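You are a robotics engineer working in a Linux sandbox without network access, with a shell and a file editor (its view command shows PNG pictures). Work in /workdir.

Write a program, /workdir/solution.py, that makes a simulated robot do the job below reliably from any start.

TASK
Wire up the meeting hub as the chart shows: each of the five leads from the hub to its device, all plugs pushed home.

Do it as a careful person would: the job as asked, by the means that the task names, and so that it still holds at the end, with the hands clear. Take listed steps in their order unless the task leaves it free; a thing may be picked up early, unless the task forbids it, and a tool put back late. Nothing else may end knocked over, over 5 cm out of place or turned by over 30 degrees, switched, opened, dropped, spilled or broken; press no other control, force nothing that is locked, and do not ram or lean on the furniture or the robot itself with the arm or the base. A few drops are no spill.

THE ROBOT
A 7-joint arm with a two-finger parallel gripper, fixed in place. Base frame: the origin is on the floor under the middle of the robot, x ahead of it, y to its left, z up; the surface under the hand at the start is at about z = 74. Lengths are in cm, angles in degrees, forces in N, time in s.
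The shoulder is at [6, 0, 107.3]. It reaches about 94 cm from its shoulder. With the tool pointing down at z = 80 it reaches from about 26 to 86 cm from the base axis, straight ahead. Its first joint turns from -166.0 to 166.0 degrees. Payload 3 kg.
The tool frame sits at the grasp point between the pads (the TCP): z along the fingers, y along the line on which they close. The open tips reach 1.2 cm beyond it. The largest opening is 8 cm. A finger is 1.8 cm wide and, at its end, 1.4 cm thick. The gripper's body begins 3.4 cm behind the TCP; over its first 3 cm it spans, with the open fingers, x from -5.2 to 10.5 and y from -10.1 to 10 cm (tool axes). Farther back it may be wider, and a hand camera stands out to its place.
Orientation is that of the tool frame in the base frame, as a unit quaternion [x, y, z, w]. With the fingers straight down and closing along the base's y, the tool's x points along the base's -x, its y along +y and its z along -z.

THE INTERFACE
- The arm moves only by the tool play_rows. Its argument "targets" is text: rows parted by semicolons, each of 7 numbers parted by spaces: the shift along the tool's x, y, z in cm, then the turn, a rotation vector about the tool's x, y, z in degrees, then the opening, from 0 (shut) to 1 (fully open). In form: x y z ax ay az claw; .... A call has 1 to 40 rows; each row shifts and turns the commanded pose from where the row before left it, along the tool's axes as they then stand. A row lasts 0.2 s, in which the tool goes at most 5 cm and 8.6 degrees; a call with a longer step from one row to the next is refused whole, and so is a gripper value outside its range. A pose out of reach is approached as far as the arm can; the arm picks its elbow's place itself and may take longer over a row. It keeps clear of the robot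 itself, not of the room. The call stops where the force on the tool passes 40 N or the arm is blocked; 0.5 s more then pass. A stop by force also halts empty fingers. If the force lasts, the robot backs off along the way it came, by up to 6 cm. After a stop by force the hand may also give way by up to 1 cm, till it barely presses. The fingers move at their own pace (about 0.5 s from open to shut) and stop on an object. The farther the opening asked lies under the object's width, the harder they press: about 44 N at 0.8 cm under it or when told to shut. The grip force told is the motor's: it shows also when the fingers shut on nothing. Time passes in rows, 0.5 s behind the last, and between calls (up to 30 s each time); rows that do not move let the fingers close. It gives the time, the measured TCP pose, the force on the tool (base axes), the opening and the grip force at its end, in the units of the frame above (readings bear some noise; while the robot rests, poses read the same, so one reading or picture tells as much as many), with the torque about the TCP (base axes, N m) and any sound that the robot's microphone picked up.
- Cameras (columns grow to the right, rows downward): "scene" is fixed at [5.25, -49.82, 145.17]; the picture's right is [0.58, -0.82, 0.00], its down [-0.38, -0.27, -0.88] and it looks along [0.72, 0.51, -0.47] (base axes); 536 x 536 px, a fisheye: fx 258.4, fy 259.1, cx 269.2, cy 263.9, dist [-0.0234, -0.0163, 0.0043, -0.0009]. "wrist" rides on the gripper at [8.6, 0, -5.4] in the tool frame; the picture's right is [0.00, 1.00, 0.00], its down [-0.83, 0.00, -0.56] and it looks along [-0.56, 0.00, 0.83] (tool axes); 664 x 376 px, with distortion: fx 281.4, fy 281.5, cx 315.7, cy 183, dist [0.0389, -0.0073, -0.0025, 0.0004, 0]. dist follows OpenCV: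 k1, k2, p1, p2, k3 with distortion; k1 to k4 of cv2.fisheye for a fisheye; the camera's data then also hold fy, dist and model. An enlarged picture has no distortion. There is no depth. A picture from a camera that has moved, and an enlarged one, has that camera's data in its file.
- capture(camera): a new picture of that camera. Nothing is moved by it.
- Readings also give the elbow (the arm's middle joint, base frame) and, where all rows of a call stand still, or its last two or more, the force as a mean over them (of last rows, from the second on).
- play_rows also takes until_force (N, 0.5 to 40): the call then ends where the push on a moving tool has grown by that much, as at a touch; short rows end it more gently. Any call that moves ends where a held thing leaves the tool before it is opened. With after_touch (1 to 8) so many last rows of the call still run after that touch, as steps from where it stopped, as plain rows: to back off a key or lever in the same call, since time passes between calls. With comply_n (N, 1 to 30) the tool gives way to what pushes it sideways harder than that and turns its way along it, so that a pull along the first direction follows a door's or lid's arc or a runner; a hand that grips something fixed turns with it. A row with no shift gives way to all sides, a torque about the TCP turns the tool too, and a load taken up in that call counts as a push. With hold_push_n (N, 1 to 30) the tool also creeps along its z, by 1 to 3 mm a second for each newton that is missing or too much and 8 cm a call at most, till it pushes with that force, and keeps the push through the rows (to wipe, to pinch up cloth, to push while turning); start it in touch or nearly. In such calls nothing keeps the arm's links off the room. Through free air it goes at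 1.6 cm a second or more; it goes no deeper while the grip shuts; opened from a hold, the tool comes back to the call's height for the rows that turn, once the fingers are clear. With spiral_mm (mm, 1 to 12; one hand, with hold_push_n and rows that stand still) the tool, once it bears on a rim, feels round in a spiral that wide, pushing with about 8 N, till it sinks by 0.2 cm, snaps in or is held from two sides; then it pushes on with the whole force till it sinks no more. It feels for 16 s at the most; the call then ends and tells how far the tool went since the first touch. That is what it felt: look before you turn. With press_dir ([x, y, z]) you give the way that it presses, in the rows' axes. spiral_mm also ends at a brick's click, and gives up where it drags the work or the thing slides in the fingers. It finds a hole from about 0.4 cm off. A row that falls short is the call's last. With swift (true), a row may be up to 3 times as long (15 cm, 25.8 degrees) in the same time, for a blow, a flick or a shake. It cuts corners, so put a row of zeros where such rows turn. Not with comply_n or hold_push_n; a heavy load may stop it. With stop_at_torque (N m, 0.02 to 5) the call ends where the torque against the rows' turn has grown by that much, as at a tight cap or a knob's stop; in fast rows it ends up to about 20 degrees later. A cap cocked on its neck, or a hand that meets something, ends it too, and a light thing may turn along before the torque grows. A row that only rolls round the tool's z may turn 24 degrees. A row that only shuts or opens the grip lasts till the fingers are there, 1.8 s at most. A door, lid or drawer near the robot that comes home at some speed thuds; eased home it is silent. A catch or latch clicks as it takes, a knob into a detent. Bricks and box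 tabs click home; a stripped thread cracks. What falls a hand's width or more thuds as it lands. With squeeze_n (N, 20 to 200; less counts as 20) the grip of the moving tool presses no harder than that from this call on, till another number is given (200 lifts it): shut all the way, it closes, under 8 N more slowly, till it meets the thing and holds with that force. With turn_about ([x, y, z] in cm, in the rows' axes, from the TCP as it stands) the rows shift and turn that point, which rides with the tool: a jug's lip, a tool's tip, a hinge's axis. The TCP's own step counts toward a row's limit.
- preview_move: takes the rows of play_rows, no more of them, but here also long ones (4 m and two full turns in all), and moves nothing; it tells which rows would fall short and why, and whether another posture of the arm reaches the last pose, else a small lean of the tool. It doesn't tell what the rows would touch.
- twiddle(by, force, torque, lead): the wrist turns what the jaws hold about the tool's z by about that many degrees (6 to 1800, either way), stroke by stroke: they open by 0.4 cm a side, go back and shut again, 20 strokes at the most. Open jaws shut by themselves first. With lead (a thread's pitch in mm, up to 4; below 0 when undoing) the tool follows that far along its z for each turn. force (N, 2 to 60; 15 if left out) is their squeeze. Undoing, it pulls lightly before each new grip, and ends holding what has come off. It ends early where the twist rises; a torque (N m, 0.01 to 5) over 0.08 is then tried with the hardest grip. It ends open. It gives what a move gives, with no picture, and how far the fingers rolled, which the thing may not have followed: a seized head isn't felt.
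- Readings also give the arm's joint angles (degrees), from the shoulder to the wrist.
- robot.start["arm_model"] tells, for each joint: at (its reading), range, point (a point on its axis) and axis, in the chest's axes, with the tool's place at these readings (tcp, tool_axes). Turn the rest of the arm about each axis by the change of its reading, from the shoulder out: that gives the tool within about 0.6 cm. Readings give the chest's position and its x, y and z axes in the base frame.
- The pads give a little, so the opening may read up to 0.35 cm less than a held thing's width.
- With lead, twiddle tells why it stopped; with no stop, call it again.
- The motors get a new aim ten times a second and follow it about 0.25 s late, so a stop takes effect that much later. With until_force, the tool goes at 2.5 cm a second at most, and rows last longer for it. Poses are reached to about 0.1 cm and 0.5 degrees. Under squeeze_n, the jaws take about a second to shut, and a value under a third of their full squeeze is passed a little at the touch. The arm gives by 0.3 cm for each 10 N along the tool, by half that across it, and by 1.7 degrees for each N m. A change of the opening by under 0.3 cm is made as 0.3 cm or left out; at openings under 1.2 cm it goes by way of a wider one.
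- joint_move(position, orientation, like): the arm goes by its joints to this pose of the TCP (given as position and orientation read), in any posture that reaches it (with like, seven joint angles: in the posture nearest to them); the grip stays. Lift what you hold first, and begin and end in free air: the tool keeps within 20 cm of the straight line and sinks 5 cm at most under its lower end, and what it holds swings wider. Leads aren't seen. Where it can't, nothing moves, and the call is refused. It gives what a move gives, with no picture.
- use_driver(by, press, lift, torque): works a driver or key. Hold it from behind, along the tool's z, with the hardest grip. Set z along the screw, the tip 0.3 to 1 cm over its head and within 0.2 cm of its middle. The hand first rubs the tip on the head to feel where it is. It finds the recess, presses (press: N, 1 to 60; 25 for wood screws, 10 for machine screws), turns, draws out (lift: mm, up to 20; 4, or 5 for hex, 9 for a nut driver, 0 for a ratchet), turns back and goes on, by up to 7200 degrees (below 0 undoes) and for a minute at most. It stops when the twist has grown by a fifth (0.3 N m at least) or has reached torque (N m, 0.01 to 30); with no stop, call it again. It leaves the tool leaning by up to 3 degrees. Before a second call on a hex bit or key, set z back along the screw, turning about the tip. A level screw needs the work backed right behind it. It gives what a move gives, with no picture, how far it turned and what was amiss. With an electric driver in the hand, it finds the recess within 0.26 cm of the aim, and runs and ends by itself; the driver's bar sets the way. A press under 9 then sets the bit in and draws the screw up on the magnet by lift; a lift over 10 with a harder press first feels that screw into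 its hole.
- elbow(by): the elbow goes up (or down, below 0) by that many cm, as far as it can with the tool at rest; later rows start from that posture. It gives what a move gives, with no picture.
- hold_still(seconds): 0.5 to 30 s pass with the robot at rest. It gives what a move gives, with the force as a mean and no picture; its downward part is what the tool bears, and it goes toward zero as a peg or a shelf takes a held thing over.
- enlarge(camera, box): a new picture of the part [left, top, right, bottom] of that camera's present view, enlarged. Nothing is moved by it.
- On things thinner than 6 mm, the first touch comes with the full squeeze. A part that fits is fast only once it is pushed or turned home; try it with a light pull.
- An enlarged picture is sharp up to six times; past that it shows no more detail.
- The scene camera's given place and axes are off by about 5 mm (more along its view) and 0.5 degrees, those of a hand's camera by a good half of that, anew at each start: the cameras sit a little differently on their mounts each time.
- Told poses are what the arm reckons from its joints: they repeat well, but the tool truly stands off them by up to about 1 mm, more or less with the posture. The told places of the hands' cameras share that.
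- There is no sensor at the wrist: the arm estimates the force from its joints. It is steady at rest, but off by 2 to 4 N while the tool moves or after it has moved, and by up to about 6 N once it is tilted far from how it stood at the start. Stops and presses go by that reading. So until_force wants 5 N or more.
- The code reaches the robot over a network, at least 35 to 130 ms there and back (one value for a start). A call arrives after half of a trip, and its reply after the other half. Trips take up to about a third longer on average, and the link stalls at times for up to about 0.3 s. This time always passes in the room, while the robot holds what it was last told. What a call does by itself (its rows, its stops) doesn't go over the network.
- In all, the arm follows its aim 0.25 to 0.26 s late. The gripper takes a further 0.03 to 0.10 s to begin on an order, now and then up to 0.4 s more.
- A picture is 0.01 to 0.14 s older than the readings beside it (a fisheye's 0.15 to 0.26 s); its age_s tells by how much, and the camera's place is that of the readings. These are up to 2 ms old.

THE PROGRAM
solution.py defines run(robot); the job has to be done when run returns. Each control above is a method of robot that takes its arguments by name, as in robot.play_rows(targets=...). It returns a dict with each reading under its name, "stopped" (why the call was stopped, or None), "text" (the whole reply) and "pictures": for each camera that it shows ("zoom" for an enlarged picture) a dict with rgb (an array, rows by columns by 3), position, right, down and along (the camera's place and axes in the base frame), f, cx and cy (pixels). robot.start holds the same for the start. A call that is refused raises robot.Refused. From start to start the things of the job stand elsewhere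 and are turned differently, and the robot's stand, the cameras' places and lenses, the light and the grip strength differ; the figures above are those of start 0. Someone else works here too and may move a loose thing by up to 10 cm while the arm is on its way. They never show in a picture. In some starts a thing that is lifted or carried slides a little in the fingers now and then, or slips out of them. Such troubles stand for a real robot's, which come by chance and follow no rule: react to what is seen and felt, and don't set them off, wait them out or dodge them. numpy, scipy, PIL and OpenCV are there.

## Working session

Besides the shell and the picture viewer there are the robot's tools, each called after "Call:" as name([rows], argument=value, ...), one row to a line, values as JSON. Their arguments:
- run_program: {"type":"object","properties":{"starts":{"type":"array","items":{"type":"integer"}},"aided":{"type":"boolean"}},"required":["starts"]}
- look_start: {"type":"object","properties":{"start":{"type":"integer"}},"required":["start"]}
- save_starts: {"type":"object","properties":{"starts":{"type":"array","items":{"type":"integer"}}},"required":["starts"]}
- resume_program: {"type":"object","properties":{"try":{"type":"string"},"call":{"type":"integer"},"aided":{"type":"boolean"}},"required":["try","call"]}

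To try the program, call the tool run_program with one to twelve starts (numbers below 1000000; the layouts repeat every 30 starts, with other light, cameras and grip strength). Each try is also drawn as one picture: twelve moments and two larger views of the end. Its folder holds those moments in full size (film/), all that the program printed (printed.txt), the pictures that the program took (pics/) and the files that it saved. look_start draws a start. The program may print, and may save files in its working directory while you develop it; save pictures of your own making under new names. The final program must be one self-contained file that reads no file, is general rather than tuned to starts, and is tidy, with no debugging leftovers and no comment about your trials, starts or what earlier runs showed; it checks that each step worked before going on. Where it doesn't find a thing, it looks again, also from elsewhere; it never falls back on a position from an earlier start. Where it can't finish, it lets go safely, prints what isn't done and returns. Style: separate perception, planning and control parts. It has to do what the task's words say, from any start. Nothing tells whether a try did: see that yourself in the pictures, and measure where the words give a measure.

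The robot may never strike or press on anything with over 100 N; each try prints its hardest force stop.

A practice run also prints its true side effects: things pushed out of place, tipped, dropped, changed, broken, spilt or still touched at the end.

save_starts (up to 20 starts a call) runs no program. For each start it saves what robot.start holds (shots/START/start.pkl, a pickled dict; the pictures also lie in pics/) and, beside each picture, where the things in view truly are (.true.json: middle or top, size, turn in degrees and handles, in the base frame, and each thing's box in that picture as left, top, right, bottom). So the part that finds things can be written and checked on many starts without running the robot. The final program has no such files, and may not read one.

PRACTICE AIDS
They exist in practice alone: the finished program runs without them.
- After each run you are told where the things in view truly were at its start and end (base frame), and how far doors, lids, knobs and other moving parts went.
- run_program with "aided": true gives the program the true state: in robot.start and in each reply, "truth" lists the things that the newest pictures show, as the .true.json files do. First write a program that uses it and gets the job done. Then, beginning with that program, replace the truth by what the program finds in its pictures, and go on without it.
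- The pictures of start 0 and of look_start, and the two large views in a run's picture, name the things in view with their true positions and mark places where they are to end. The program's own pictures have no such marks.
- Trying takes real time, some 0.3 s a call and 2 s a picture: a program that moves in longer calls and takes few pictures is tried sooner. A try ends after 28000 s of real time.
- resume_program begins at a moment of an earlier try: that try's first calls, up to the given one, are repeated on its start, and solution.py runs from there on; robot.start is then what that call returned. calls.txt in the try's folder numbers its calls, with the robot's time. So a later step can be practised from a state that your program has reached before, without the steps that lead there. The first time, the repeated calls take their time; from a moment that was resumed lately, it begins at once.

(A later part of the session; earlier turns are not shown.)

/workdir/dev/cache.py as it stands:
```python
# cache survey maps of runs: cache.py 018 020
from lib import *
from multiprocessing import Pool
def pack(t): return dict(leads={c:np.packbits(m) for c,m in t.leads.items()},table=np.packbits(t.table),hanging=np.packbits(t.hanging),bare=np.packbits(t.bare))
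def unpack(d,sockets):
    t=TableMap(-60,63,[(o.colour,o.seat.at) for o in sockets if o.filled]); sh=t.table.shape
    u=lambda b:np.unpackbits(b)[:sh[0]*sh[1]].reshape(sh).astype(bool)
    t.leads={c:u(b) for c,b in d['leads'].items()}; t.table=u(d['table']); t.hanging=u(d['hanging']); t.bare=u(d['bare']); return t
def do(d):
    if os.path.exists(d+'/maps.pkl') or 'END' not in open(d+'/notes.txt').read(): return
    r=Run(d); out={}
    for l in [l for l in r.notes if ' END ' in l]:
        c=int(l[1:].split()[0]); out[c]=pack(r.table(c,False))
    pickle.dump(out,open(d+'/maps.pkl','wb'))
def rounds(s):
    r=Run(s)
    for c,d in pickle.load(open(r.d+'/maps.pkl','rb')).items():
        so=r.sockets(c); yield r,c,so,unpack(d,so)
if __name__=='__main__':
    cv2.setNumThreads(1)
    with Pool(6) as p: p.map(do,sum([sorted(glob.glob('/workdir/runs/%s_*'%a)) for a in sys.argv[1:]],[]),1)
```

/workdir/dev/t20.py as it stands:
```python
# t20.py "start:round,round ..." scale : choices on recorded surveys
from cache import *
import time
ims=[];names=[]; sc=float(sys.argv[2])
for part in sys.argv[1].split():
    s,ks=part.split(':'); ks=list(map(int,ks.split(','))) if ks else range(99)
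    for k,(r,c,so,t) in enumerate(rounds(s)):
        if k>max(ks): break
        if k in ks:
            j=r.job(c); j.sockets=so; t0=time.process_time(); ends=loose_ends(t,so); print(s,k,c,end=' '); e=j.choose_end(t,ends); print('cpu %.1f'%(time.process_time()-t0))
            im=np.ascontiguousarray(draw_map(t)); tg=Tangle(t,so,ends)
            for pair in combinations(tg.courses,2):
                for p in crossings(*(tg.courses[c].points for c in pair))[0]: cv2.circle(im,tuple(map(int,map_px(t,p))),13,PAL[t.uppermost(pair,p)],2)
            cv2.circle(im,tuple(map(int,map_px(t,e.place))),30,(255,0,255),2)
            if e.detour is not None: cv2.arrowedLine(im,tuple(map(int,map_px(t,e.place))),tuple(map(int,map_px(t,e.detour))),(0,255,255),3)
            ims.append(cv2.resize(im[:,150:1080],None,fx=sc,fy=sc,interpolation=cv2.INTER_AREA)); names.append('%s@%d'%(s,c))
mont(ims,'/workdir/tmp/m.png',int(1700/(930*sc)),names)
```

Call:
run_program(starts=[300,302,305,308,313,315,316,318,319,320,321,324])

```text
start 300: the program ran to its end; ended at 911 s after 561 calls; force stops 0; side effects: none; picture: runs/021_start300/film.png
truly, at the start (base frame, cm): green lead middle [42.4, 36.7, 74.3]; green plug middle [56.7, 42.0, 74.6], turned -91.0 degrees; green plug middle [56.4, 31.0, 74.6], turned -91.0 degrees; red lead middle [47.8, 48.8, 74.3]; red plug middle [60.0, 57.6, 74.6], turned -74.0 degrees; red plug middle [63.0, 47.0, 74.6], turned -76.0 degrees; orange lead middle [37.1, 14.2, 74.3]; orange plug middle [51.0, 20.3, 74.6], turned -88.0 degrees; orange plug middle [51.5, 9.3, 74.6], turned -88.0 degrees; white lead middle [43.9, 29.2, 74.2]; white plug middle [56.7, 36.8, 74.5], turned -81.0 degrees; white plug middle [58.4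, 26.0, 74.5], turned -81.0 degrees; yellow lead middle [36.8, -6.7, 74.3]; yellow plug middle [49.9, 1.0, 74.6], turned -81.0 degrees; yellow plug middle [51.6, -9.9, 74.6], turned -81.0 degrees
truly, at the end (base frame, cm): green lead middle [49.4, 42.9, 75.3]; red lead middle [48.2, 33.8, 75.4]; orange lead middle [48.3, 11.0, 75.3]; orange plug middle [61.8, 0.5, 77.2], turned -91.0 degrees; white lead middle [49.0, 2.4, 75.4]; white plug middle [61.6, 15.6, 77.2], turned -90.0 degrees; white plug middle [61.6, -10.0, 77.2], turned -90.0 degrees; yellow lead middle [50.2, -5.1, 75.3]; yellow plug middle [61.8, 11.2, 77.2], turned -90.0 degrees; yellow plug middle [61.8, -21.2, 77.2], turned -90.0 degrees; sticky note pad middle [83.2, -19.0, 74.5], turned -86.0 degrees; sticky note pad middle [83.2, -30.0, 74.5], turned -97.0 degrees; sticky note pad middle [93.2, -19.0, 74.5], turned -93.0 degrees; sticky note pad middle [93.2, -30.0, 74.5], turned -84.0 degrees
All ten plugs are home.

start 302: the program ran to its end; ended at 1007 s after 619 calls; force stops 0; side effects: none; picture: runs/021_start302/film.png
truly, at the start (base frame, cm): green lead middle [49.0, 11.5, 74.3]; green plug middle [63.0, 17.4, 74.6], turned -88.0 degrees; green plug middle [63.2, 6.4, 74.6], turned -89.0 degrees; red lead middle [43.0, 33.0, 74.3]; red plug middle [58.1, 31.7, 74.6], turned -116.0 degrees; red plug middle [53.3, 21.8, 74.6], turned -117.0 degrees; orange lead middle [37.0, -7.5, 74.1]; orange plug middle [48.6, 2.1, 74.6], turned -72.0 degrees; orange plug middle [52.1, -8.3, 74.6], turned -72.0 degrees; white lead middle [51.6, 17.9, 74.2]; white plug middle [66.1, 21.2, 74.5], turned -99.0 degrees; white plug middle [64.4, 10.4, 74.5],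 turned -99.0 degrees; yellow lead middle [44.3, -29.2, 74.3]; yellow plug middle [57.7, -22.3, 74.6], turned -84.0 degrees; yellow plug middle [58.8, -33.3, 74.6], turned -84.0 degrees
truly, at the end (base frame, cm): green lead middle [55.0, 27.1, 75.3]; green plug middle [66.8, 42.5, 77.2], turned -90.0 degrees; green plug middle [66.9, 13.8, 77.2], turned -90.0 degrees; red lead middle [55.2, 13.5, 75.4]; red plug middle [66.8, 27.5, 77.2], turned -89.0 degrees; red plug middle [66.9, 9.4, 77.2], turned -89.0 degrees; orange lead middle [53.3, -5.0, 75.1]; orange plug middle [66.9, 5.0, 77.2], turned -90.0 degrees; orange plug middle [66.8, -14.5, 77.2], turned -90.0 degrees; white lead middle [55.3, -8.8, 75.5]; white plug middle [66.6, 0.6, 77.2], turned -91.0 degrees; white plug middle [66.6, -25.0, 77.2], turned -90.0 degrees; yellow lead middle [55.2, -20.1, 75.3]; yellow plug middle [66.8, -3.8, 77.2], turned -89.0 degrees; yellow plug middle [66.8, -36.2, 77.2], turned -90.0 degrees; sticky note pad middle [88.2, -34.0, 74.5], turned -86.0 degrees
All ten plugs are home.

start 305: the program ran to its end; ended at 952 s after 582 calls; force stops 0; side effects: none; picture: runs/021_start305/film.png
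truly, at the start (base frame, cm): green lead middle [44.6, 39.6, 74.4]; green plug middle [59.8, 42.8, 74.6], turned -96.0 degrees; green plug middle [57.3, 32.2, 74.6], turned -98.0 degrees; red lead middle [31.3, 46.5, 74.0]; red plug middle [42.5, 56.3, 74.6], turned -69.0 degrees; red plug middle [46.6, 46.1, 74.6], turned -72.0 degrees; orange lead middle [41.2, 0.1, 74.3]; orange plug middle [51.3, 11.4, 74.6], turned -63.0 degrees; orange plug middle [56.3, 1.6, 74.6], turned -63.0 degrees; white lead middle [40.2, 28.6, 74.3]; white plug middle [54.2, 27.9, 74.5], turned -120.0 degrees; white plug middle [51.1, 17.3, 74.5], turned -114.0 degrees; yellow lead middle [38.4, -16.1, 74.3]; yellow plug middle [51.4, -8.4, 74.6], turned -81.0 degrees; yellow plug middle [53.1, -19.3, 74.6], turned -81.0 degrees
truly, at the end (base frame, cm): green lead middle [49.5, 43.3, 75.3]; red lead middle [48.2, 33.3, 75.4]; orange lead middle [48.4, 9.7, 75.1]; orange plug middle [61.8, 0.5, 77.2], turned -90.0 degrees; white lead middle [49.0, 2.9, 75.5]; white plug middle [61.6, 15.6, 77.3], turned -90.0 degrees; white plug middle [61.6, -10.0, 77.2], turned -91.0 degrees; yellow lead middle [50.2, -5.0, 75.4]; yellow plug middle [61.8, 11.2, 77.2], turned -90.0 degrees; yellow plug middle [61.8, -21.2, 77.2], turned -91.0 degrees; sticky note pad middle [83.2, -19.0, 74.5], turned -86.0 degrees; sticky note pad middle [83.2, -30.0, 74.5], turned -97.0 degrees; sticky note pad middle [93.2, -19.0, 74.5], turned -93.0 degrees; sticky note pad middle [93.2, -30.0, 74.5], turned -84.0 degrees
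All ten plugs are home.

start 308: the program ran to its end; ended at 912 s after 574 calls; force stops 0; side effects: none; picture: runs/021_start308/film.png
truly, at the start (base frame, cm): green lead middle [19.6, 44.3, 74.4]; green plug middle [22.5, 59.2, 74.6], turned -30.0 degrees; green plug middle [31.7, 53.4, 74.6], turned -35.0 degrees; red lead middle [6.7, 65.8, 74.3]; red plug middle [13.3, 79.5, 74.6], turned -47.0 degrees; red plug middle [20.8, 71.5, 74.6], turned -47.0 degrees; orange lead middle [49.9, 32.5, 74.3]; orange plug middle [57.3, 45.7, 74.6], turned -50.0 degrees; orange plug middle [64.3, 37.3, 74.6], turned -50.0 degrees; white lead middle [29.6, 41.0, 74.2]; white plug middle [38.9, 52.7, 74.5], turned -56.0 degrees; white plug middle [44.4, 43.2, 74.5], turned -60.0 degrees; yellow lead middle [47.1, 15.6, 74.3]; yellow plug middle [46.9, 30.7, 74.7], turned -20.0 degrees; yellow plug middle [57.2, 26.8, 74.6], turned -20.0 degrees
truly, at the end (base frame, cm): green lead middle [22.2, 61.8, 75.3]; green plug middle [20.7, 80.8, 77.2], turned -45.0 degrees; green plug middle [41.1, 60.6, 77.2], turned -45.0 degrees; red lead middle [28.3, 54.1, 75.3]; red plug middle [31.4, 70.3, 77.2], turned -45.0 degrees; red plug middle [44.2, 57.5, 77.2], turned -45.0 degrees; orange lead middle [46.8, 36.9, 75.1]; orange plug middle [47.3, 54.4, 77.2], turned -45.0 degrees; orange plug middle [61.0, 40.5, 77.2], turned -45.0 degrees; white lead middle [49.5, 34.4, 75.3]; white plug middle [50.2, 51.1, 77.2], turned -46.0 degrees; white plug middle [68.3, 33.0, 77.2], turned -46.0 degrees; yellow lead middle [56.6, 28.5, 75.4]; yellow plug middle [53.5, 48.1, 77.2], turned -44.0 degrees; yellow plug middle [76.3, 25.2, 77.2], turned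 -47.0 degrees; sticky note pad middle [89.9, 41.9, 74.5], turned -41.0 degrees
All ten plugs are home.

start 313: the program ran to its end; ended at 817 s after 527 calls; force stops 0; side effects: none; picture: runs/021_start313/film.png
truly, at the start (base frame, cm): green lead middle [26.5, 38.8, 74.3]; green plug middle [30.0, 53.6, 74.6], turned -36.0 degrees; green plug middle [39.0, 47.3, 74.6], turned -39.0 degrees; red lead middle [16.2, 60.4, 74.3]; red plug middle [22.6, 74.1, 74.6], turned -46.0 degrees; red plug middle [30.2, 66.2, 74.6], turned -46.0 degrees; orange lead middle [49.3, 27.5, 74.3]; orange plug middle [52.3, 41.6, 74.6], turned -27.0 degrees; orange plug middle [62.1, 36.6, 74.6], turned -27.0 degrees; white lead middle [34.2, 43.5, 74.2]; white plug middle [41.5, 56.7, 74.5], turned -50.0 degrees; white plug middle [48.2, 48.0, 74.5], turned -48.0 degrees; yellow lead middle [40.4, 17.1, 73.9]; yellow plug middle [46.6, 30.8, 74.6], turned -46.0 degrees; yellow plug middle [54.3, 22.9, 74.6], turned -46.0 degrees
truly, at the end (base frame, cm): green lead middle [23.3, 61.1, 75.4]; red lead middle [26.5, 57.4, 75.0]; orange lead middle [44.9, 37.7, 75.0]; orange plug middle [61.0, 40.5, 77.2], turned -45.0 degrees; white lead middle [50.1, 33.4, 75.5]; white plug middle [50.2, 51.1, 77.2], turned -45.0 degrees; white plug middle [68.3, 33.0, 77.2], turned -46.0 degrees; yellow lead middle [56.8, 28.3, 75.5]; yellow plug middle [53.5, 48.1, 77.2], turned -45.0 degrees; yellow plug middle [76.3, 25.2, 77.2], turned -47.0 degrees; sticky note pad middle [89.9, 41.9, 74.5], turned -41.0 degrees; sticky note pad middle [97.7, 34.1, 74.5], turned -52.0 degrees; sticky note pad middle [97.0, 49.0, 74.5], turned -48.0 degrees; sticky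 note pad middle [104.8, 41.2, 74.5], turned -39.0 degrees
All ten plugs are home.

start 315: the program ran to its end; ended at 884 s after 572 calls; force stops 0; side effects: none; picture: runs/021_start315/film.png
truly, at the start (base frame, cm): green lead middle [23.1, 47.1, 74.5]; green plug middle [29.8, 59.8, 74.6], turned -42.0 degrees; green plug middle [38.0, 52.4, 74.6], turned -43.0 degrees; red lead middle [-4.9, 67.4, 74.3]; red plug middle [5.0, 78.9, 74.6], turned -62.0 degrees; red plug middle [10.1, 69.2, 74.6], turned -62.0 degrees; orange lead middle [21.7, 34.7, 74.3]; orange plug middle [32.8, 44.9, 74.6], turned -69.0 degrees; orange plug middle [36.8, 34.7, 74.6], turned -67.0 degrees; white lead middle [28.8, 40.0, 74.2]; white plug middle [33.0, 54.5, 74.5], turned -44.0 degrees; white plug middle [41.5, 47.4, 74.5], turned -40.0 degrees; yellow lead middle [56.3, 13.5, 74.3]; yellow plug middle [53.4, 28.3, 74.6], turned -10.0 degrees; yellow plug middle [64.3, 26.4, 74.6], turned -10.0 degrees; wiring chart middle [55.8, 75.9, 87.3], turned -42.0 degrees
truly, at the end (base frame, cm): green lead middle [16.4, 61.5, 75.2]; green plug middle [13.7, 80.9, 77.2], turned -45.0 degrees; green plug middle [34.0, 60.6, 77.2], turned -45.0 degrees; red lead middle [19.7, 56.9, 75.2]; red plug middle [24.3, 70.3, 77.2], turned -45.0 degrees; red plug middle [37.1, 57.5, 77.2], turned -45.0 degrees; orange lead middle [37.9, 37.6, 75.2]; orange plug middle [40.2, 54.4, 77.2], turned -45.0 degrees; orange plug middle [54.0, 40.6, 77.2], turned -45.0 degrees; white lead middle [43.3, 33.1, 75.5]; white plug middle [43.1, 51.1, 77.2], turned -45.0 degrees; white plug middle [61.3, 33.0, 77.2], turned -45.0 degrees; yellow lead middle [49.7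, 28.4, 75.4]; yellow plug middle [46.4, 48.1, 77.2], turned -45.0 degrees; yellow plug middle [69.3, 25.2, 77.2], turned -45.0 degrees; sticky note pad middle [82.9, 41.9, 74.5], turned -41.0 degrees
All ten plugs are home.

start 316: the program ran to its end; ended at 690 s after 477 calls; force stops 0; side effects: none; picture: runs/021_start316/film.png
truly, at the start (base frame, cm): green lead middle [2.4, 51.1, 74.5]; green plug middle [15.3, 58.7, 74.6], turned -79.0 degrees; green plug middle [17.4, 47.9, 74.6], turned -81.0 degrees; red lead middle [-5.3, 49.4, 74.0]; red plug middle [6.3, 59.8, 74.6], turned -68.0 degrees; red plug middle [9.5, 49.4, 74.6], turned -72.0 degrees; orange lead middle [36.8, 25.7, 74.3]; orange plug middle [42.7, 39.7, 74.6], turned -44.0 degrees; orange plug middle [50.6, 32.0, 74.6], turned -44.0 degrees; white lead middle [21.5, 40.3, 74.2]; white plug middle [29.1, 53.1, 74.5], turned -52.0 degrees; white plug middle [35.8, 44.5, 74.5], turned -52.0 degrees; yellow lead middle [45.0, 7.9, 74.3]; yellow plug middle [48.8, 22.5, 74.6], turned -36.0 degrees; yellow plug middle [57.7, 16.0, 74.6], turned -36.0 degrees
truly, at the end (base frame, cm): green lead middle [11.3, 58.6, 75.4]; green plug middle [10.2, 77.3, 77.2], turned -45.0 degrees; green plug middle [30.5, 57.1, 77.2], turned -45.0 degrees; red lead middle [18.0, 50.2, 75.3]; red plug middle [20.7, 66.6, 77.2], turned -45.0 degrees; red plug middle [33.6, 53.9, 77.2], turned -45.0 degrees; orange lead middle [38.6, 32.5, 75.4]; orange plug middle [36.7, 50.8, 77.2], turned -44.0 degrees; orange plug middle [50.5, 37.0, 77.2], turned -45.0 degrees; white lead middle [40.1, 29.2, 75.3]; white plug middle [39.6, 47.5, 77.1], turned -44.0 degrees; white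 plug middle [57.7, 29.5, 77.2], turned -46.0 degrees; yellow lead middle [45.5, 25.8, 75.4]; yellow plug middle [42.9, 44.6, 77.2], turned -46.0 degrees; yellow plug middle [65.8, 21.7, 77.2], turned -46.0 degrees; sticky note pad middle [79.3, 38.3, 74.5], turned -41.0 degrees
All ten plugs are home.

start 318: the program ran to its end; ended at 935 s after 609 calls; force stops 0; side effects: none; picture: runs/021_start318/film.png
truly, at the start (base frame, cm): green lead middle [8.9, 52.7, 74.3]; green plug middle [18.1, 64.8, 74.6], turned -59.0 degrees; green plug middle [23.8, 55.4, 74.6], turned -59.0 degrees; red lead middle [-3.8, 72.7, 74.3]; red plug middle [7.2, 83.0, 74.6], turned -68.0 degrees; red plug middle [11.3, 72.8, 74.6], turned -68.0 degrees; orange lead middle [34.8, 31.7, 74.3]; orange plug middle [46.9, 40.9, 74.6], turned -74.0 degrees; orange plug middle [49.8, 30.3, 74.6], turned -75.0 degrees; white lead middle [29.1, 39.9, 74.3]; white plug middle [32.8, 54.2, 74.5], turned -35.0 degrees; white plug middle [41.8, 47.9, 74.5], turned -35.0 degrees; yellow lead middle [52.3, 15.5, 74.3]; yellow plug middle [60.2, 28.3, 74.6], turned -53.0 degrees; yellow plug middle [66.8, 19.5, 74.6], turned -53.0 degrees
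truly, at the end (base frame, cm): green lead middle [15.0, 62.0, 75.4]; green plug middle [13.7, 80.9, 77.2], turned -45.0 degrees; green plug middle [34.0, 60.6, 77.2], turned -45.0 degrees; red lead middle [22.3, 53.4, 75.2]; red plug middle [24.3, 70.3, 77.2], turned -45.0 degrees; red plug middle [37.1, 57.4, 77.2], turned -45.0 degrees; orange lead middle [40.9, 38.8, 75.4]; orange plug middle [40.1, 54.3, 77.2], turned 136.0 degrees; orange plug middle [54.0, 40.6, 77.2], turned 135.0 degrees; white lead middle [43.6, 32.7, 75.4]; white plug middle [43.2, 51.1, 77.2], turned -45.0 degrees; white plug middle [61.2, 33.0, 77.2], turned -47.0 degrees; yellow lead middle [49.4, 28.7, 75.3]; yellow plug middle [46.4, 48.1, 77.2], turned -45.0 degrees; yellow plug middle [69.3, 25.2, 77.2], turned -46.0 degrees; sticky note pad middle [82.9, 41.9, 74.5], turned -41.0 degrees
All ten plugs are home.

start 319: the program ran to its end; ended at 1338 s after 820 calls; force stops 0; side effects: none; picture: runs/021_start319/film.png
truly, at the start (base frame, cm): green lead middle [36.5, 25.5, 74.3]; green plug middle [51.4, 23.0, 74.6], turned -121.0 degrees; green plug middle [45.8, 13.5, 74.6], turned -120.0 degrees; red lead middle [44.3, 28.4, 74.5]; red plug middle [54.7, 38.0, 74.6], turned -60.0 degrees; red plug middle [60.1, 28.5, 74.6], turned -60.0 degrees; orange lead middle [42.1, -10.7, 74.3]; orange plug middle [55.5, -3.7, 74.6], turned -84.0 degrees; orange plug middle [56.7, -14.6, 74.6], turned -84.0 degrees; white lead middle [40.3, 14.9, 74.2]; white plug middle [54.8, 17.6, 74.5], turned -102.0 degrees; white plug middle [53.0, 6.7, 74.5], turned -101.0 degrees; yellow lead middle [40.1, -29.9, 74.3]; yellow plug middle [55.2, -28.5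, 74.6], turned -106.0 degrees; yellow plug middle [52.1, -39.1, 74.6], turned -106.0 degrees
truly, at the end (base frame, cm): green lead middle [44.4, 23.3, 75.4]; green plug middle [56.9, 8.8, 77.2], turned -90.0 degrees; red lead middle [43.4, 15.1, 75.4]; orange lead middle [43.4, -10.4, 75.2]; orange plug middle [56.9, -19.5, 77.2], turned -90.0 degrees; white lead middle [44.0, -18.0, 75.5]; white plug middle [56.6, -4.4, 77.2], turned -90.0 degrees; white plug middle [56.6, -30.0, 77.2], turned -91.0 degrees; yellow lead middle [45.2, -25.0, 75.4]; yellow plug middle [56.8, -8.8, 77.2], turned -89.0 degrees; yellow plug middle [56.8, -41.2, 77.2], turned -91.0 degrees; sticky note pad middle [78.2, -39.0, 74.5], turned -86.0 degrees; sticky note pad middle [78.2, -50.0, 74.5], turned -97.0 degrees; sticky note pad middle [88.2, -39.0, 74.5], turned -93.0 degrees; sticky note pad middle [88.2, -50.0, 74.5], turned -84.0 degrees
All ten plugs are home.

start 320: the program ran to its end; ended at 850 s after 569 calls; force stops 0; side effects: none; picture: runs/021_start320/film.png
truly, at the start (base frame, cm): green lead middle [15.3, 37.1, 74.1]; green plug middle [14.3, 53.3, 74.6], turned -14.0 degrees; green plug middle [26.8, 46.8, 74.6], turned -25.0 degrees; red lead middle [14.1, 51.3, 74.4]; red plug middle [12.5, 66.6, 74.6], turned -13.0 degrees; red plug middle [23.1, 63.3, 74.6], turned -16.0 degrees; orange lead middle [42.6, 26.7, 74.3]; orange plug middle [44.3, 41.7, 74.6], turned -27.0 degrees; orange plug middle [54.0, 36.6, 74.6], turned -27.0 degrees; white lead middle [23.0, 44.4, 74.3]; white plug middle [35.1, 53.1, 74.5], turned -75.0 degrees; white plug middle [37.9, 42.5, 74.5], turned -73.0 degrees; yellow lead middle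 [66.0, 20.5, 74.3]
truly, at the end (base frame, cm): green lead middle [17.0, 60.7, 75.5]; green plug middle [34.0, 60.6, 77.2], turned -45.0 degrees; red lead middle [20.2, 55.5, 75.3]; red plug middle [37.1, 57.5, 77.2], turned -45.0 degrees; orange lead middle [38.2, 37.3, 75.3]; orange plug middle [40.1, 54.3, 77.2], turned -45.0 degrees; orange plug middle [54.0, 40.6, 77.2], turned -45.0 degrees; white lead middle [43.2, 33.1, 75.3]; white plug middle [43.2, 51.0, 77.2], turned -43.0 degrees; white plug middle [61.3, 33.0, 77.2], turned -45.0 degrees; yellow lead middle [49.7, 28.4, 75.6]; yellow plug middle [46.4, 48.1, 77.2], turned -45.0 degrees; yellow plug middle [69.3, 25.2, 77.2], turned -45.0 degrees; sticky note pad middle [82.9, 41.9, 74.5], turned -41.0 degrees; sticky note pad middle [90.6, 34.1, 74.5], turned -52.0 degrees; sticky note pad middle [89.9, 48.9, 74.5], turned -48.0 degrees
All ten plugs are home.

start 321: the program ran to its end; ended at 723 s after 472 calls; force stops 0; side effects: none; picture: runs/021_start321/film.png
truly, at the start (base frame, cm): green lead middle [45.9, 32.0, 74.3]; green plug middle [60.2, 36.8, 74.6], turned -93.0 degrees; green plug middle [59.7, 25.8, 74.6], turned -93.0 degrees; red lead middle [44.3, 52.8, 74.2]; red plug middle [59.4, 53.9, 74.6], turned -107.0 degrees; red plug middle [56.1, 43.4, 74.6], turned -107.0 degrees; orange lead middle [53.3, -0.8, 74.3]; orange plug middle [68.1, 2.9, 74.6], turned -98.0 degrees; orange plug middle [66.6, -8.0, 74.6], turned -98.0 degrees; white lead middle [50.0, 12.2, 74.2]; white plug middle [61.4, 21.8, 74.5], turned -71.0 degrees; white plug middle [64.9, 11.4, 74.5], turned -71.0 degrees; yellow lead middle [43.6, -1.1, 74.3]; yellow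 plug middle [58.3, -4.6, 74.6], turned -125.0 degrees; yellow plug middle [52.0, -13.7, 74.6], turned -125.0 degrees
truly, at the end (base frame, cm): green lead middle [59.5, 37.8, 75.3]; red lead middle [58.2, 28.7, 75.4]; orange lead middle [58.7, 3.2, 75.2]; orange plug middle [71.9, -4.5, 77.2], turned -90.0 degrees; white lead middle [59.1, -1.0, 75.5]; white plug middle [71.6, 10.6, 77.2], turned -90.0 degrees; white plug middle [71.6, -15.0, 77.2], turned -91.0 degrees; yellow lead middle [60.2, -9.9, 75.4]; yellow plug middle [71.8, 6.1, 77.2], turned -90.0 degrees; yellow plug middle [71.8, -26.2, 77.2], turned -90.0 degrees; sticky note pad middle [93.2, -24.0, 74.5], turned -86.0 degrees; sticky note pad middle [93.2, -35.0, 74.5], turned -97.0 degrees; sticky note pad middle [103.2, -24.0, 74.5], turned -93.0 degrees; sticky note pad middle [103.2, -35.0, 74.5], turned -84.0 degrees
All ten plugs are home.

start 324: the program ran to its end; ended at 723 s after 489 calls; force stops 0; side effects: none; picture: runs/021_start324/film.png
truly, at the start (base frame, cm): green lead middle [51.2, 35.1, 74.4]; green plug middle [66.1, 37.3, 74.6], turned -103.0 degrees; green plug middle [63.8, 26.7, 74.6], turned -106.0 degrees; red lead middle [50.6, 38.9, 74.5]; red plug middle [59.8, 52.2, 74.6], turned -51.0 degrees; red plug middle [64.7, 41.3, 74.7], turned -51.0 degrees; orange lead middle [54.7, 8.3, 74.3]; orange plug middle [68.3, 14.9, 74.6], turned -85.0 degrees; orange plug middle [69.2, 3.9, 74.6], turned -85.0 degrees; white lead middle [52.5, 24.2, 74.3]; white plug middle [66.8, 20.7, 74.5], turned -120.0 degrees; white plug middle [60.6, 11.6, 74.5], turned -126.0 degrees; yellow lead middle [51.8, -13.3, 74.3]; yellow plug middle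 [66.8, -15.4, 74.6], turned -119.0 degrees; yellow plug middle [61.4, -25.0, 74.6], turned -119.0 degrees
truly, at the end (base frame, cm): green lead middle [59.4, 37.9, 75.3]; red lead middle [58.2, 27.9, 75.4]; orange lead middle [58.5, 4.0, 75.2]; orange plug middle [71.8, -4.5, 77.2], turned -90.0 degrees; white lead middle [59.0, -2.1, 75.5]; white plug middle [71.6, 10.6, 77.2], turned -90.0 degrees; white plug middle [71.6, -15.0, 77.2], turned -90.0 degrees; yellow lead middle [60.2, -10.1, 75.4]; yellow plug middle [71.8, 6.2, 77.2], turned -90.0 degrees; yellow plug middle [71.8, -26.2, 77.2], turned -91.0 degrees; sticky note pad middle [93.2, -24.0, 74.5], turned -86.0 degrees; sticky note pad middle [93.2, -35.0, 74.5], turned -97.0 degrees; sticky note pad middle [103.2, -24.0, 74.5], turned -93.0 degrees; sticky note pad middle [103.2, -35.0, 74.5], turned -84.0 degrees
All ten plugs are home.
```

```bash
cd /workdir/dev; python summ.py 021
```

```text
021_start300 74:yD+ 113:oH+ 151:wD+ 192:gH~move 224:wH+ 264:gH+ 302:rH?~drag 330:rH+ 366:yH+ 404:rD+ 445:oD+ 484:gD~drag 509:gD+ wall 1278 cpu 65 | seated 10 x -0.01..0.15 sh 0.75 fit 0.46
021_start302 72:yH+ 110:yD+ 150:gD+ 191:oD+ 230:rD+ 269:oH+ 306:wD~drag 334:rH+ 370:wD~drag 394:wD <412 stopped in row 5: F changed by a> 432:wH?~drag 459:wH <469 stopped in row 8: the held thing left the tool> 486:wH+ 526:gH+ 562:wD+~spiral wall 1513 cpu 54 | seated 10 x -0.04..0.09 sh 0.88 fit 0.47
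021_start305 72:yD+ 108:oD+ 151:yH+ 187:wH~move 217:wD+ 259:oH+ 299:rH+ 336:gD+ 378:wH~drag 402:wH+ 440:rD+ 482:gH~drag 506:gH~drag 529:gH+ wall 1397 cpu 82 | seated 10 x -0.00..0.13 sh 0.81 fit 0.51
021_start308 75:gH~move 103:gD+ 139:oD?~drag 166:oD+ 206:yD+ 246:yH+ 282:oH?~drag 310:oH+ 347:gH+ 381:wD+ 418:wH+ 461:rH+ 499:rD~drag 523:rD+ wall 1365 cpu 62 | seated 10 x 0.02..0.23 sh 0.72 fit 0.51
021_start313 74:gD+ 111:wD+ 152:oD+~spiral 198:yD+ 236:oH+ 274:yH~drag 298:yH+ 334:rD+ 374:gH+ 412:wH~drag 440:wH+ 474:rH+ wall 1227 cpu 44 | seated 10 x -0.03..0.11 sh 0.85 fit 0.54
021_start315 73:gD+ 114:gH~move 148:oH+ 185:yD+ 228:oD+ 273:yH~move 301:wD+ 341:gH+ 380:yH+ 418:wH~drag 445:wH+ 482:rH+ 521:rD+ wall 1291 cpu 50 | seated 10 x 0.06..0.13 sh 0.86 fit 0.50
021_start316 74:gD+ 114:yD+ 154:oD+ 197:yH+ 234:wD+ 275:wH+ 316:gH+ 352:rH+ 390:rD+ 427:oH+ wall 1092 cpu 41 | seated 10 x -0.05..0.22 sh 0.88 fit 0.44
021_start318 75:yD+ 118:yH+ 157:wD~drag 184:wD+ 222:oH+ 261:wH+ 303:rH+ 342:rD~drag 365:gH+ 399:oD+ 442:rD~move 470:gD+ 510:rD <526 the plug is held too short for this socket> 552:rD+ wall 1475 cpu 53 | seated 10 x -0.08..0.12 sh 0.77 fit 0.50
021_start319 <22 refused> 80:rH?~drag 106:yH+ 147:oH+ 188:yD+ 230:oD?~drag 257:oD+ 297:rH~move 332:rH~move 361:rH~move 390:rH~move 419:gD~move 455:rD+ 499:gD+ 542:gH~move 569:wH~drag 596:rH <605 refused> <607 a pose was not reached> 628:rH+ 667:wD~drag 693:wD+ 734:wH+ 770:gH+ wall 1804 cpu 125 | seated 10 x 0.03..0.17 sh 0.86 fit 0.48
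021_start320 72:yD?~drag 101:yH?~drag 130:yD+ 171:gH+ 208:gD+ 246:oD+ 289:wD+ 329:wH+~spiral 374:oH+ 412:yH+ 451:rH+ 492:rD <499 stopped in row 3: F changed by a> 516:rD+ wall 1202 cpu 50 | seated 10 x -0.04..0.20 sh 0.72 fit 0.47
021_start321 74:wD+ 111:wH+ 148:oH+ 189:rH+ 226:rD+ 267:gH+ 302:yH+ 339:oD+ 381:yD+ 420:gD+ wall 1167 cpu 39 | seated 10 x 0.02..0.20 sh 0.86 fit 0.54
021_start324 75:yD+ 113:oD+~spiral 160:yH+ 200:oH+ 239:wD+ 279:wH+ 317:rH+ 357:gH+ 394:gD+ 438:rD+ wall 1084 cpu 40 | seated 10 x -0.02..0.13 sh 0.83 fit 0.50
```

View /workdir/runs/021_start305/film.png

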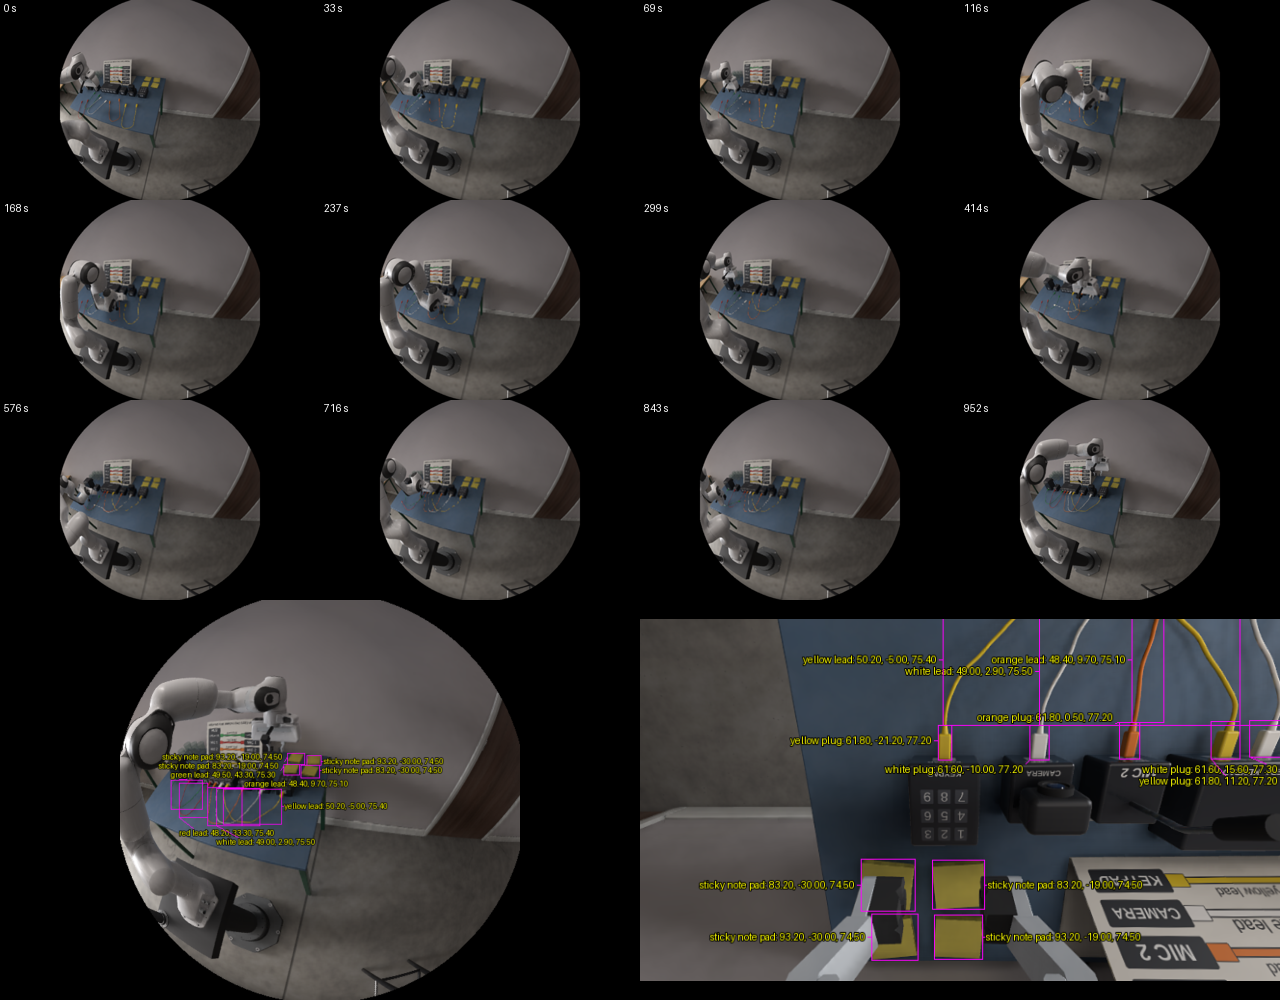

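```bash
cd /workdir/dev; (timeout 500 python cache.py 021); grep -E "tangle|END|step|refused|TROUBLE" ../runs/021_start319/notes.txt | cut -c1-230; cat last.py
```

```text
[22 19s] refused [-22. -47.  28. 172.  29.  45. -20.]
[75 81s] tangle g<r+- w<g+ | rH -2.1 yH -1.4 oH -1.1 yD -0.9 oD 0.5 rD 9.2 gD 11.6 wD 12.0 gH 17.2 wH 23.2
[80 93s] END the red lead at the hub [-0.4 30.4  0. ] None 0000000000
[80 93s] step drag_clear 10.3 7.3 open 1.5 gap 0.0 back 0 None [-13.1  27.1   1.2] [-20.6  30.4   1.2] 0
[104 130s] tangle g<r+- w<g+ | yH -1.4 oH -1.1 yD -0.9 oD 0.5 rH 3.9 rD 8.9 gD 11.7 wD 12.0 gH 17.2 wH 23.2
[106 138s] END the yellow lead at the hub [ -2.9 -25.4   0.6] -16 0000000000
[106 138s] step plug_in 0.8 0.8 open 3.1 gap 0.0 back 1 Hold(lean=28, setback=2.85, cost=0.8) [ -4.2 -25.    1.5] None 0
[144 201s] tangle g<r+-+- o<y- w<g+ | oH -0.7 yD -0.6 oD 1.0 rH 3.9 wD 7.0 rD 8.6 gD 14.5 gH 18.2 wH 23.2
[147 210s] END the orange lead at the hub [-2.7 -0.6  0.6] 6 0000001000
[147 210s] step plug_in 0.8 0.8 open 2.8 gap 0.0 back 1 Hold(lean=28, setback=2.85, cost=0.8) [-4.  -0.7  1.5] None 0
[186 268s] tangle g<r+- o<y- w<g+ | yD -0.6 oD 0.6 rH 3.9 wD 7.0 rD 8.6 gD 11.6 gH 17.2 wH 18.2
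[188 275s] END the yellow lead at its device [ -5.9 -35.6   0.6] -44 0000101000
[188 275s] step plug_in 0.5 0.5 open 3.5 gap 0.0 back 1 Hold(lean=28, setback=2.85, cost=0.0) [ -6.9 -34.6   1.5] None 0
[227 329s] tangle g<r+- o<y- w<g+ | oD 0.1 rH 3.9 wD 7.0 rD 8.6 gD 11.6 gH 17.2 wH 18.2
[230 338s] END the orange lead at its device [ -1.6 -11.5   0.6] None 0000101001
[230 338s] step drag_clear 7.7 4.7 open 1.5 gap 0.0 back 0 None [ -6.2 -11.9   1.2] [-14.5 -16.2   1.2] 0
[254 377s] tangle g<r+- o<y- w<g+ | oD -0.0 rH 3.9 wD 7.0 rD 8.7 gD 11.6 gH 17.2 wH 18.1
[257 387s] END the orange lead at its device [ -9.5 -15.2   0.6] -2 0000101001
[257 387s] step plug_in 0.0 0.0 open 2.8 gap 0.0 back 1 Hold(lean=28, setback=2.85, cost=0.0) [-10.9 -15.2   1.5] None 0
[295 447s] tangle g<r+- o<y- w<g+ | rH 3.9 wD 7.0 rD 8.9 gD 11.7 gH 17.2 wH 18.2
[297 454s] END the red lead at the hub [-5.1 30.2  0.6] 16 0000101101
[297 454s] step move_plug 3.6 0.6 open 2.8 gap 0.0 back 1 Hold(lean=20, setback=1.2, cost=0.6) [-4.8 30.3  1.4] None 0
[327 501s] tangle o<y- w<g+ | rH 4.0 gD 6.7 wD 7.0 rD 8.6 gH 16.2 wH 18.2
[332 512s] END the red lead at the hub [-10.   32.9   0.6] 4 0000101101
[332 512s] step move_plug 3.0 0.0 open 2.8 gap 0.0 back 1 Hold(lean=0, setback=1.5, cost=0.0) [-10.   32.9   1.2] None 0
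[356 553s] tangle o<y- w<g+ | rH 4.1 gD 6.7 wD 7.0 rD 8.6 gH 16.2 wH 18.2
[361 565s] END the red lead at the hub [-14.5  35.8   0.6] 0 0000101101
[361 565s] step move_plug 3.0 0.0 open 2.8 gap 0.0 back 1 Hold(lean=0, setback=1.5, cost=0.0) [-14.5  35.8   1.2] None 0
[385 608s] tangle g<r+ o<y- w<g+ | rH 3.8 gD 5.0 wD 7.0 rD 8.7 gH 16.7 wH 18.1
[390 618s] END the red lead at the hub [-18.6  28.    0.6] -23 0000101101
[390 618s] step move_plug 3.0 0.0 open 2.8 gap 0.0 back 1 Hold(lean=0, setback=1.5, cost=0.0) [-18.6  28.    1.2] None 0
[415 664s] tangle w<r+ o<y- w<g+ | gD 3.6 rD 3.6 rH 5.4 wD 15.5 gH 16.2 wH 19.7
[419 673s] END the green lead at its device [-6.8 26.3  0.6] -30 0000101101
[419 673s] step move_plug 3.6 0.6 open 2.8 gap 0.0 back 1 Hold(lean=20, setback=1.2, cost=0.6) [-6.5 26.1  1.4] None 0
[450 723s] tangle r<g- g<r- w<r+ o<y- w<g+ | rD 0.1 gD 6.3 rH 6.4 wD 15.5 gH 16.7 wH 19.7
[455 735s] END the red lead at its device [-5.  40.8  0.6] 15 0000101101
[455 735s] step plug_in 0.0 0.0 open 2.8 gap 0.0 back 1 Hold(lean=28, setback=2.85, cost=0.0) [-6.3 40.4  1.5] None 0
[494 797s] tangle g<r-+- w<r+ o<y- w<g+ | gD 5.2 rH 6.6 wH 12.9 wD 15.5 gH 17.7
[499 807s] END the green lead at its device [-8.2 31.4  0.6] -20 0100101101
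[499 807s] step plug_in 0.0 0.0 open 2.8 gap 0.0 back 1 Hold(lean=28, setback=2.85, cost=0.0) [-9.4 31.8  1.5] None 0
[539 864s] tangle g<r-+- w<r+ o<y- w<g+ | gH[-16.  27.] -4.5 rH 7.7 wH 12.9 wD 15.5 gH 17.3
[542 870s] END the green lead at the hub [-12.4  16.7   0.6] -30 1100101101
[542 870s] step move_plug 3.0 0.0 open 2.8 gap 0.0 back 1 Hold(lean=0, setback=1.5, cost=0.0) [-12.4  16.7   1.2] None 0
[566 914s] tangle g<r- w<r+ o<y- | wH 0.4 rH 6.6 wD 7.0 gH 23.9
[569 919s] END the white lead at the hub [-3.2 20.7  0.5] -12 1100101101
[569 919s] step drag_clear 5.5 2.5 open 1.5 gap 0.0 back 0 None [-6.8 21.4  1.2] [-13.9  20.7   1.2] 0
[593 957s] tangle g<r- w<r+ o<y- | rH 4.7 wH 6.4 wD 7.0 gH 23.9
[596 963s] END the red lead at the hub [-25.1  16.2   0.6] -58 1100101101
[596 963s] step plug_in 0.0 0.0 open 2.8 gap 0.0 back 1 Hold(lean=15, setback=2.1, cost=0.0) [-25.4  16.7   1.4] None 0
[605 984s] refused [ 22.   8.   0. 156.   0.  16.  22.]
[607 991s] TROUBLE a pose was not reached
[625 1022s] tangle g<r- w<r+ o<y- | rH 6.3 wH 6.4 wD 7.0 gH 29.1
[628 1027s] END the red lead at the hub [-11.5  15.6   0.6] -4 1100101101
[628 1027s] step plug_in 1.6 0.0 open 2.8 gap 0.0 back 1 Hold(lean=15, setback=2.1, cost=0.0) [-12.1  15.6   1.4] None 0
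[664 1082s] tangle r<g+ w<r+- o<y- | wD -2.5 wH 4.9 gH 24.4
[667 1087s] END the white lead at its device [-4.9  9.8  0.5] -12 1101101101
[667 1087s] step drag_clear 9.8 6.8 open 1.5 gap 0.0 back 0 None [-19.9  11.9   1.2] [-25.   -1.8   1.2] 0
[690 1125s] tangle w<r+ o<y- | wD -1.7 wH 5.0 gH 20.4
[693 1130s] END the white lead at its device [-12.4   6.7   0.5] 33 1101101101
[693 1130s] step plug_in 0.0 0.0 open 3.3 gap 0.0 back 1 Hold(lean=28, setback=2.85, cost=0.0) [-13.5   6.    1.5] None 0
[731 1203s] tangle o<w+- o<y- y<w+ | wH -1.7 gH 4.2
[734 1206s] END the white lead at the hub [-14.7   8.8   0.5] 77 1101101111
[734 1206s] step plug_in 1.4 1.4 open 3.3 gap 0.0 back 2 Hold(lean=15, setback=2.1, cost=0.0) [-14.9   8.2   1.4] None 0
[768 1265s] tangle o<w- o<y- y<w+ | gH 2.4
[770 1267s] END the green lead at the hub [-15.5  26.4   0.6] -17 1101111111
[770 1267s] step plug_in 3.0 3.0 open 2.8 gap 0.5 back 3 Hold(lean=15, setback=2.1, cost=0.0) [-16.   26.6   1.8] None 0
# all survey maps of a run: last.py start first last
from lib import *
ims=[];names=[]
r=Run(sys.argv[1]); sc=float(sys.argv[4]) if len(sys.argv)>4 else 0.55
for l in [l for l in r.notes if ' END ' in l][int(sys.argv[2]):int(sys.argv[3])]:
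    c=int(l[1:].split()[0]); t=r.table(c); im=np.ascontiguousarray(draw_map(t)); p = np.array(nums(l.split('[')[2])[:3])
    cv2.circle(im, tuple(map(int,map_px(t,p))), 30, (255,0,255), 2)
    ims.append(cv2.resize(im,None,fx=sc,fy=sc,interpolation=cv2.INTER_AREA)); names.append('%d'%c)
mont(ims,'/workdir/tmp/m.png',2,names)
```

```bash
cd /workdir/dev; timeout 500 python t20.py "319:6,7,8,9,10,11,12,13,14,15,16,17,18,19,20" 0.6 >/dev/null; grep -E "^(60[3-9]|2[1-4]) " ../runs/021_start319/replies.txt | cut -c1-400; grep bench ../runs/021_start319/notes.txt; grep -n -i refus ../runs/021_start319/calls.txt | head -5 | cut -c1-600
```

```text
21 joint_move {} 1 | t: 18.6 | position: [38.97, -11.83, 97.75] | wrist_force: [-0.3, -2.1, 0.4] | gripper_width: 8.01 | grip_force: 0.0 | joint angles: [-35.4, -32.8, 17.6, 166.7, 20.9, 37.5, -35.6]
23 play_rows {'until_force': 8} 5 | t: 25.5 | position: [37.19, -0.0, 98.82] | wrist_force: [0.5, -0.7, 0.8] | gripper_width: 8.01 | grip_force: 0.0 | joint angles: [-53.4, -72.4, 58.8, 167.8, 63.2, 71.7, -44.5] | joints allow a turn about the tool's z of: [170.0, -40.0]
603 play_rows {'squeeze_n': 200} 3 | t: 979.9 | position: [32.63, 13.68, 75.43] | wrist_force: [-1.2, -1.3, 1.1] | mean force: [-1.12, -1.33, 1.12] | gripper_width: 1.12 | grip_force: 33.1 | joint angles: [51.2, 29.4, -0.5, 145.6, 125.1, -17.1, -16.4] | joints allow a turn about the tool's z of: [170.0, -210.0]
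604 play_rows {'until_force': 8} 8 | t: 983.5 | position: [31.84, 14.95, 81.06] | wrist_force: [-0.9, -2.0, -1.3] | gripper_width: 1.12 | grip_force: 32.2 | joint angles: [38.6, 20.4, 12.2, 145.6, 135.0, -26.5, -28.5] | joints allow a turn about the tool's z of: [170.0, -190.0]
606 play_rows {'until_force': 8} 10 | t: 988.9 | position: [43.05, 14.98, 81.91] | wrist_force: [-0.8, -0.8, 2.9] | gripper_width: 1.12 | grip_force: 33.3 | joint angles: [-0.3, 30.3, 28.8, 123.0, 153.7, -32.6, -132.2] | joints allow a turn about the tool's z of: [260.0, -80.0]
607 play_rows {'until_force': 8} 3 | t: 991.2 | position: [45.87, 12.52, 81.82] | wrist_force: [-1.1, -0.1, 0.3] | gripper_width: 1.12 | grip_force: 32.6 | joint angles: [4.3, 30.8, 17.5, 118.3, 163.3, -32.8, -146.4] | out of reach, approached as far as the arm can: row 2 (row 2: joint 5, 6 at its end (1 is at the shoulder); short by 3.8 cm and 0.0 degrees) | joints allow a turn about the tool's z
608 play_rows {'until_force': 8} 2 | t: 992.2 | position: [45.87, 12.55, 81.12] | wrist_force: [-0.7, 1.0, 3.0] | gripper_width: 1.12 | grip_force: 32.9 | joint angles: [4.6, 31.7, 17.2, 118.2, 162.8, -32.1, -145.9] | joints allow a turn about the tool's z of: [260.0, -70.0]
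609 play_rows {'until_force': 7} 23 | t: 997.6 | position: [45.88, 12.52, 75.94] | wrist_force: [-2.5, -1.2, 1.9] | gripper_width: 1.12 | grip_force: 33.2 | joint angles: [0.7, 39.4, 23.7, 117.9, 147.6, -28.6, -131.3] | joints allow a turn about the tool's z of: [260.0, -90.0] | stopped in row 23: the force on the tool changed by as much as was asked; the commanded pose now lies on the row's line,
[59 64s] bench [58.07 -3.1  74.12] -0.0 [ 0.08 78.74  0.11]
```

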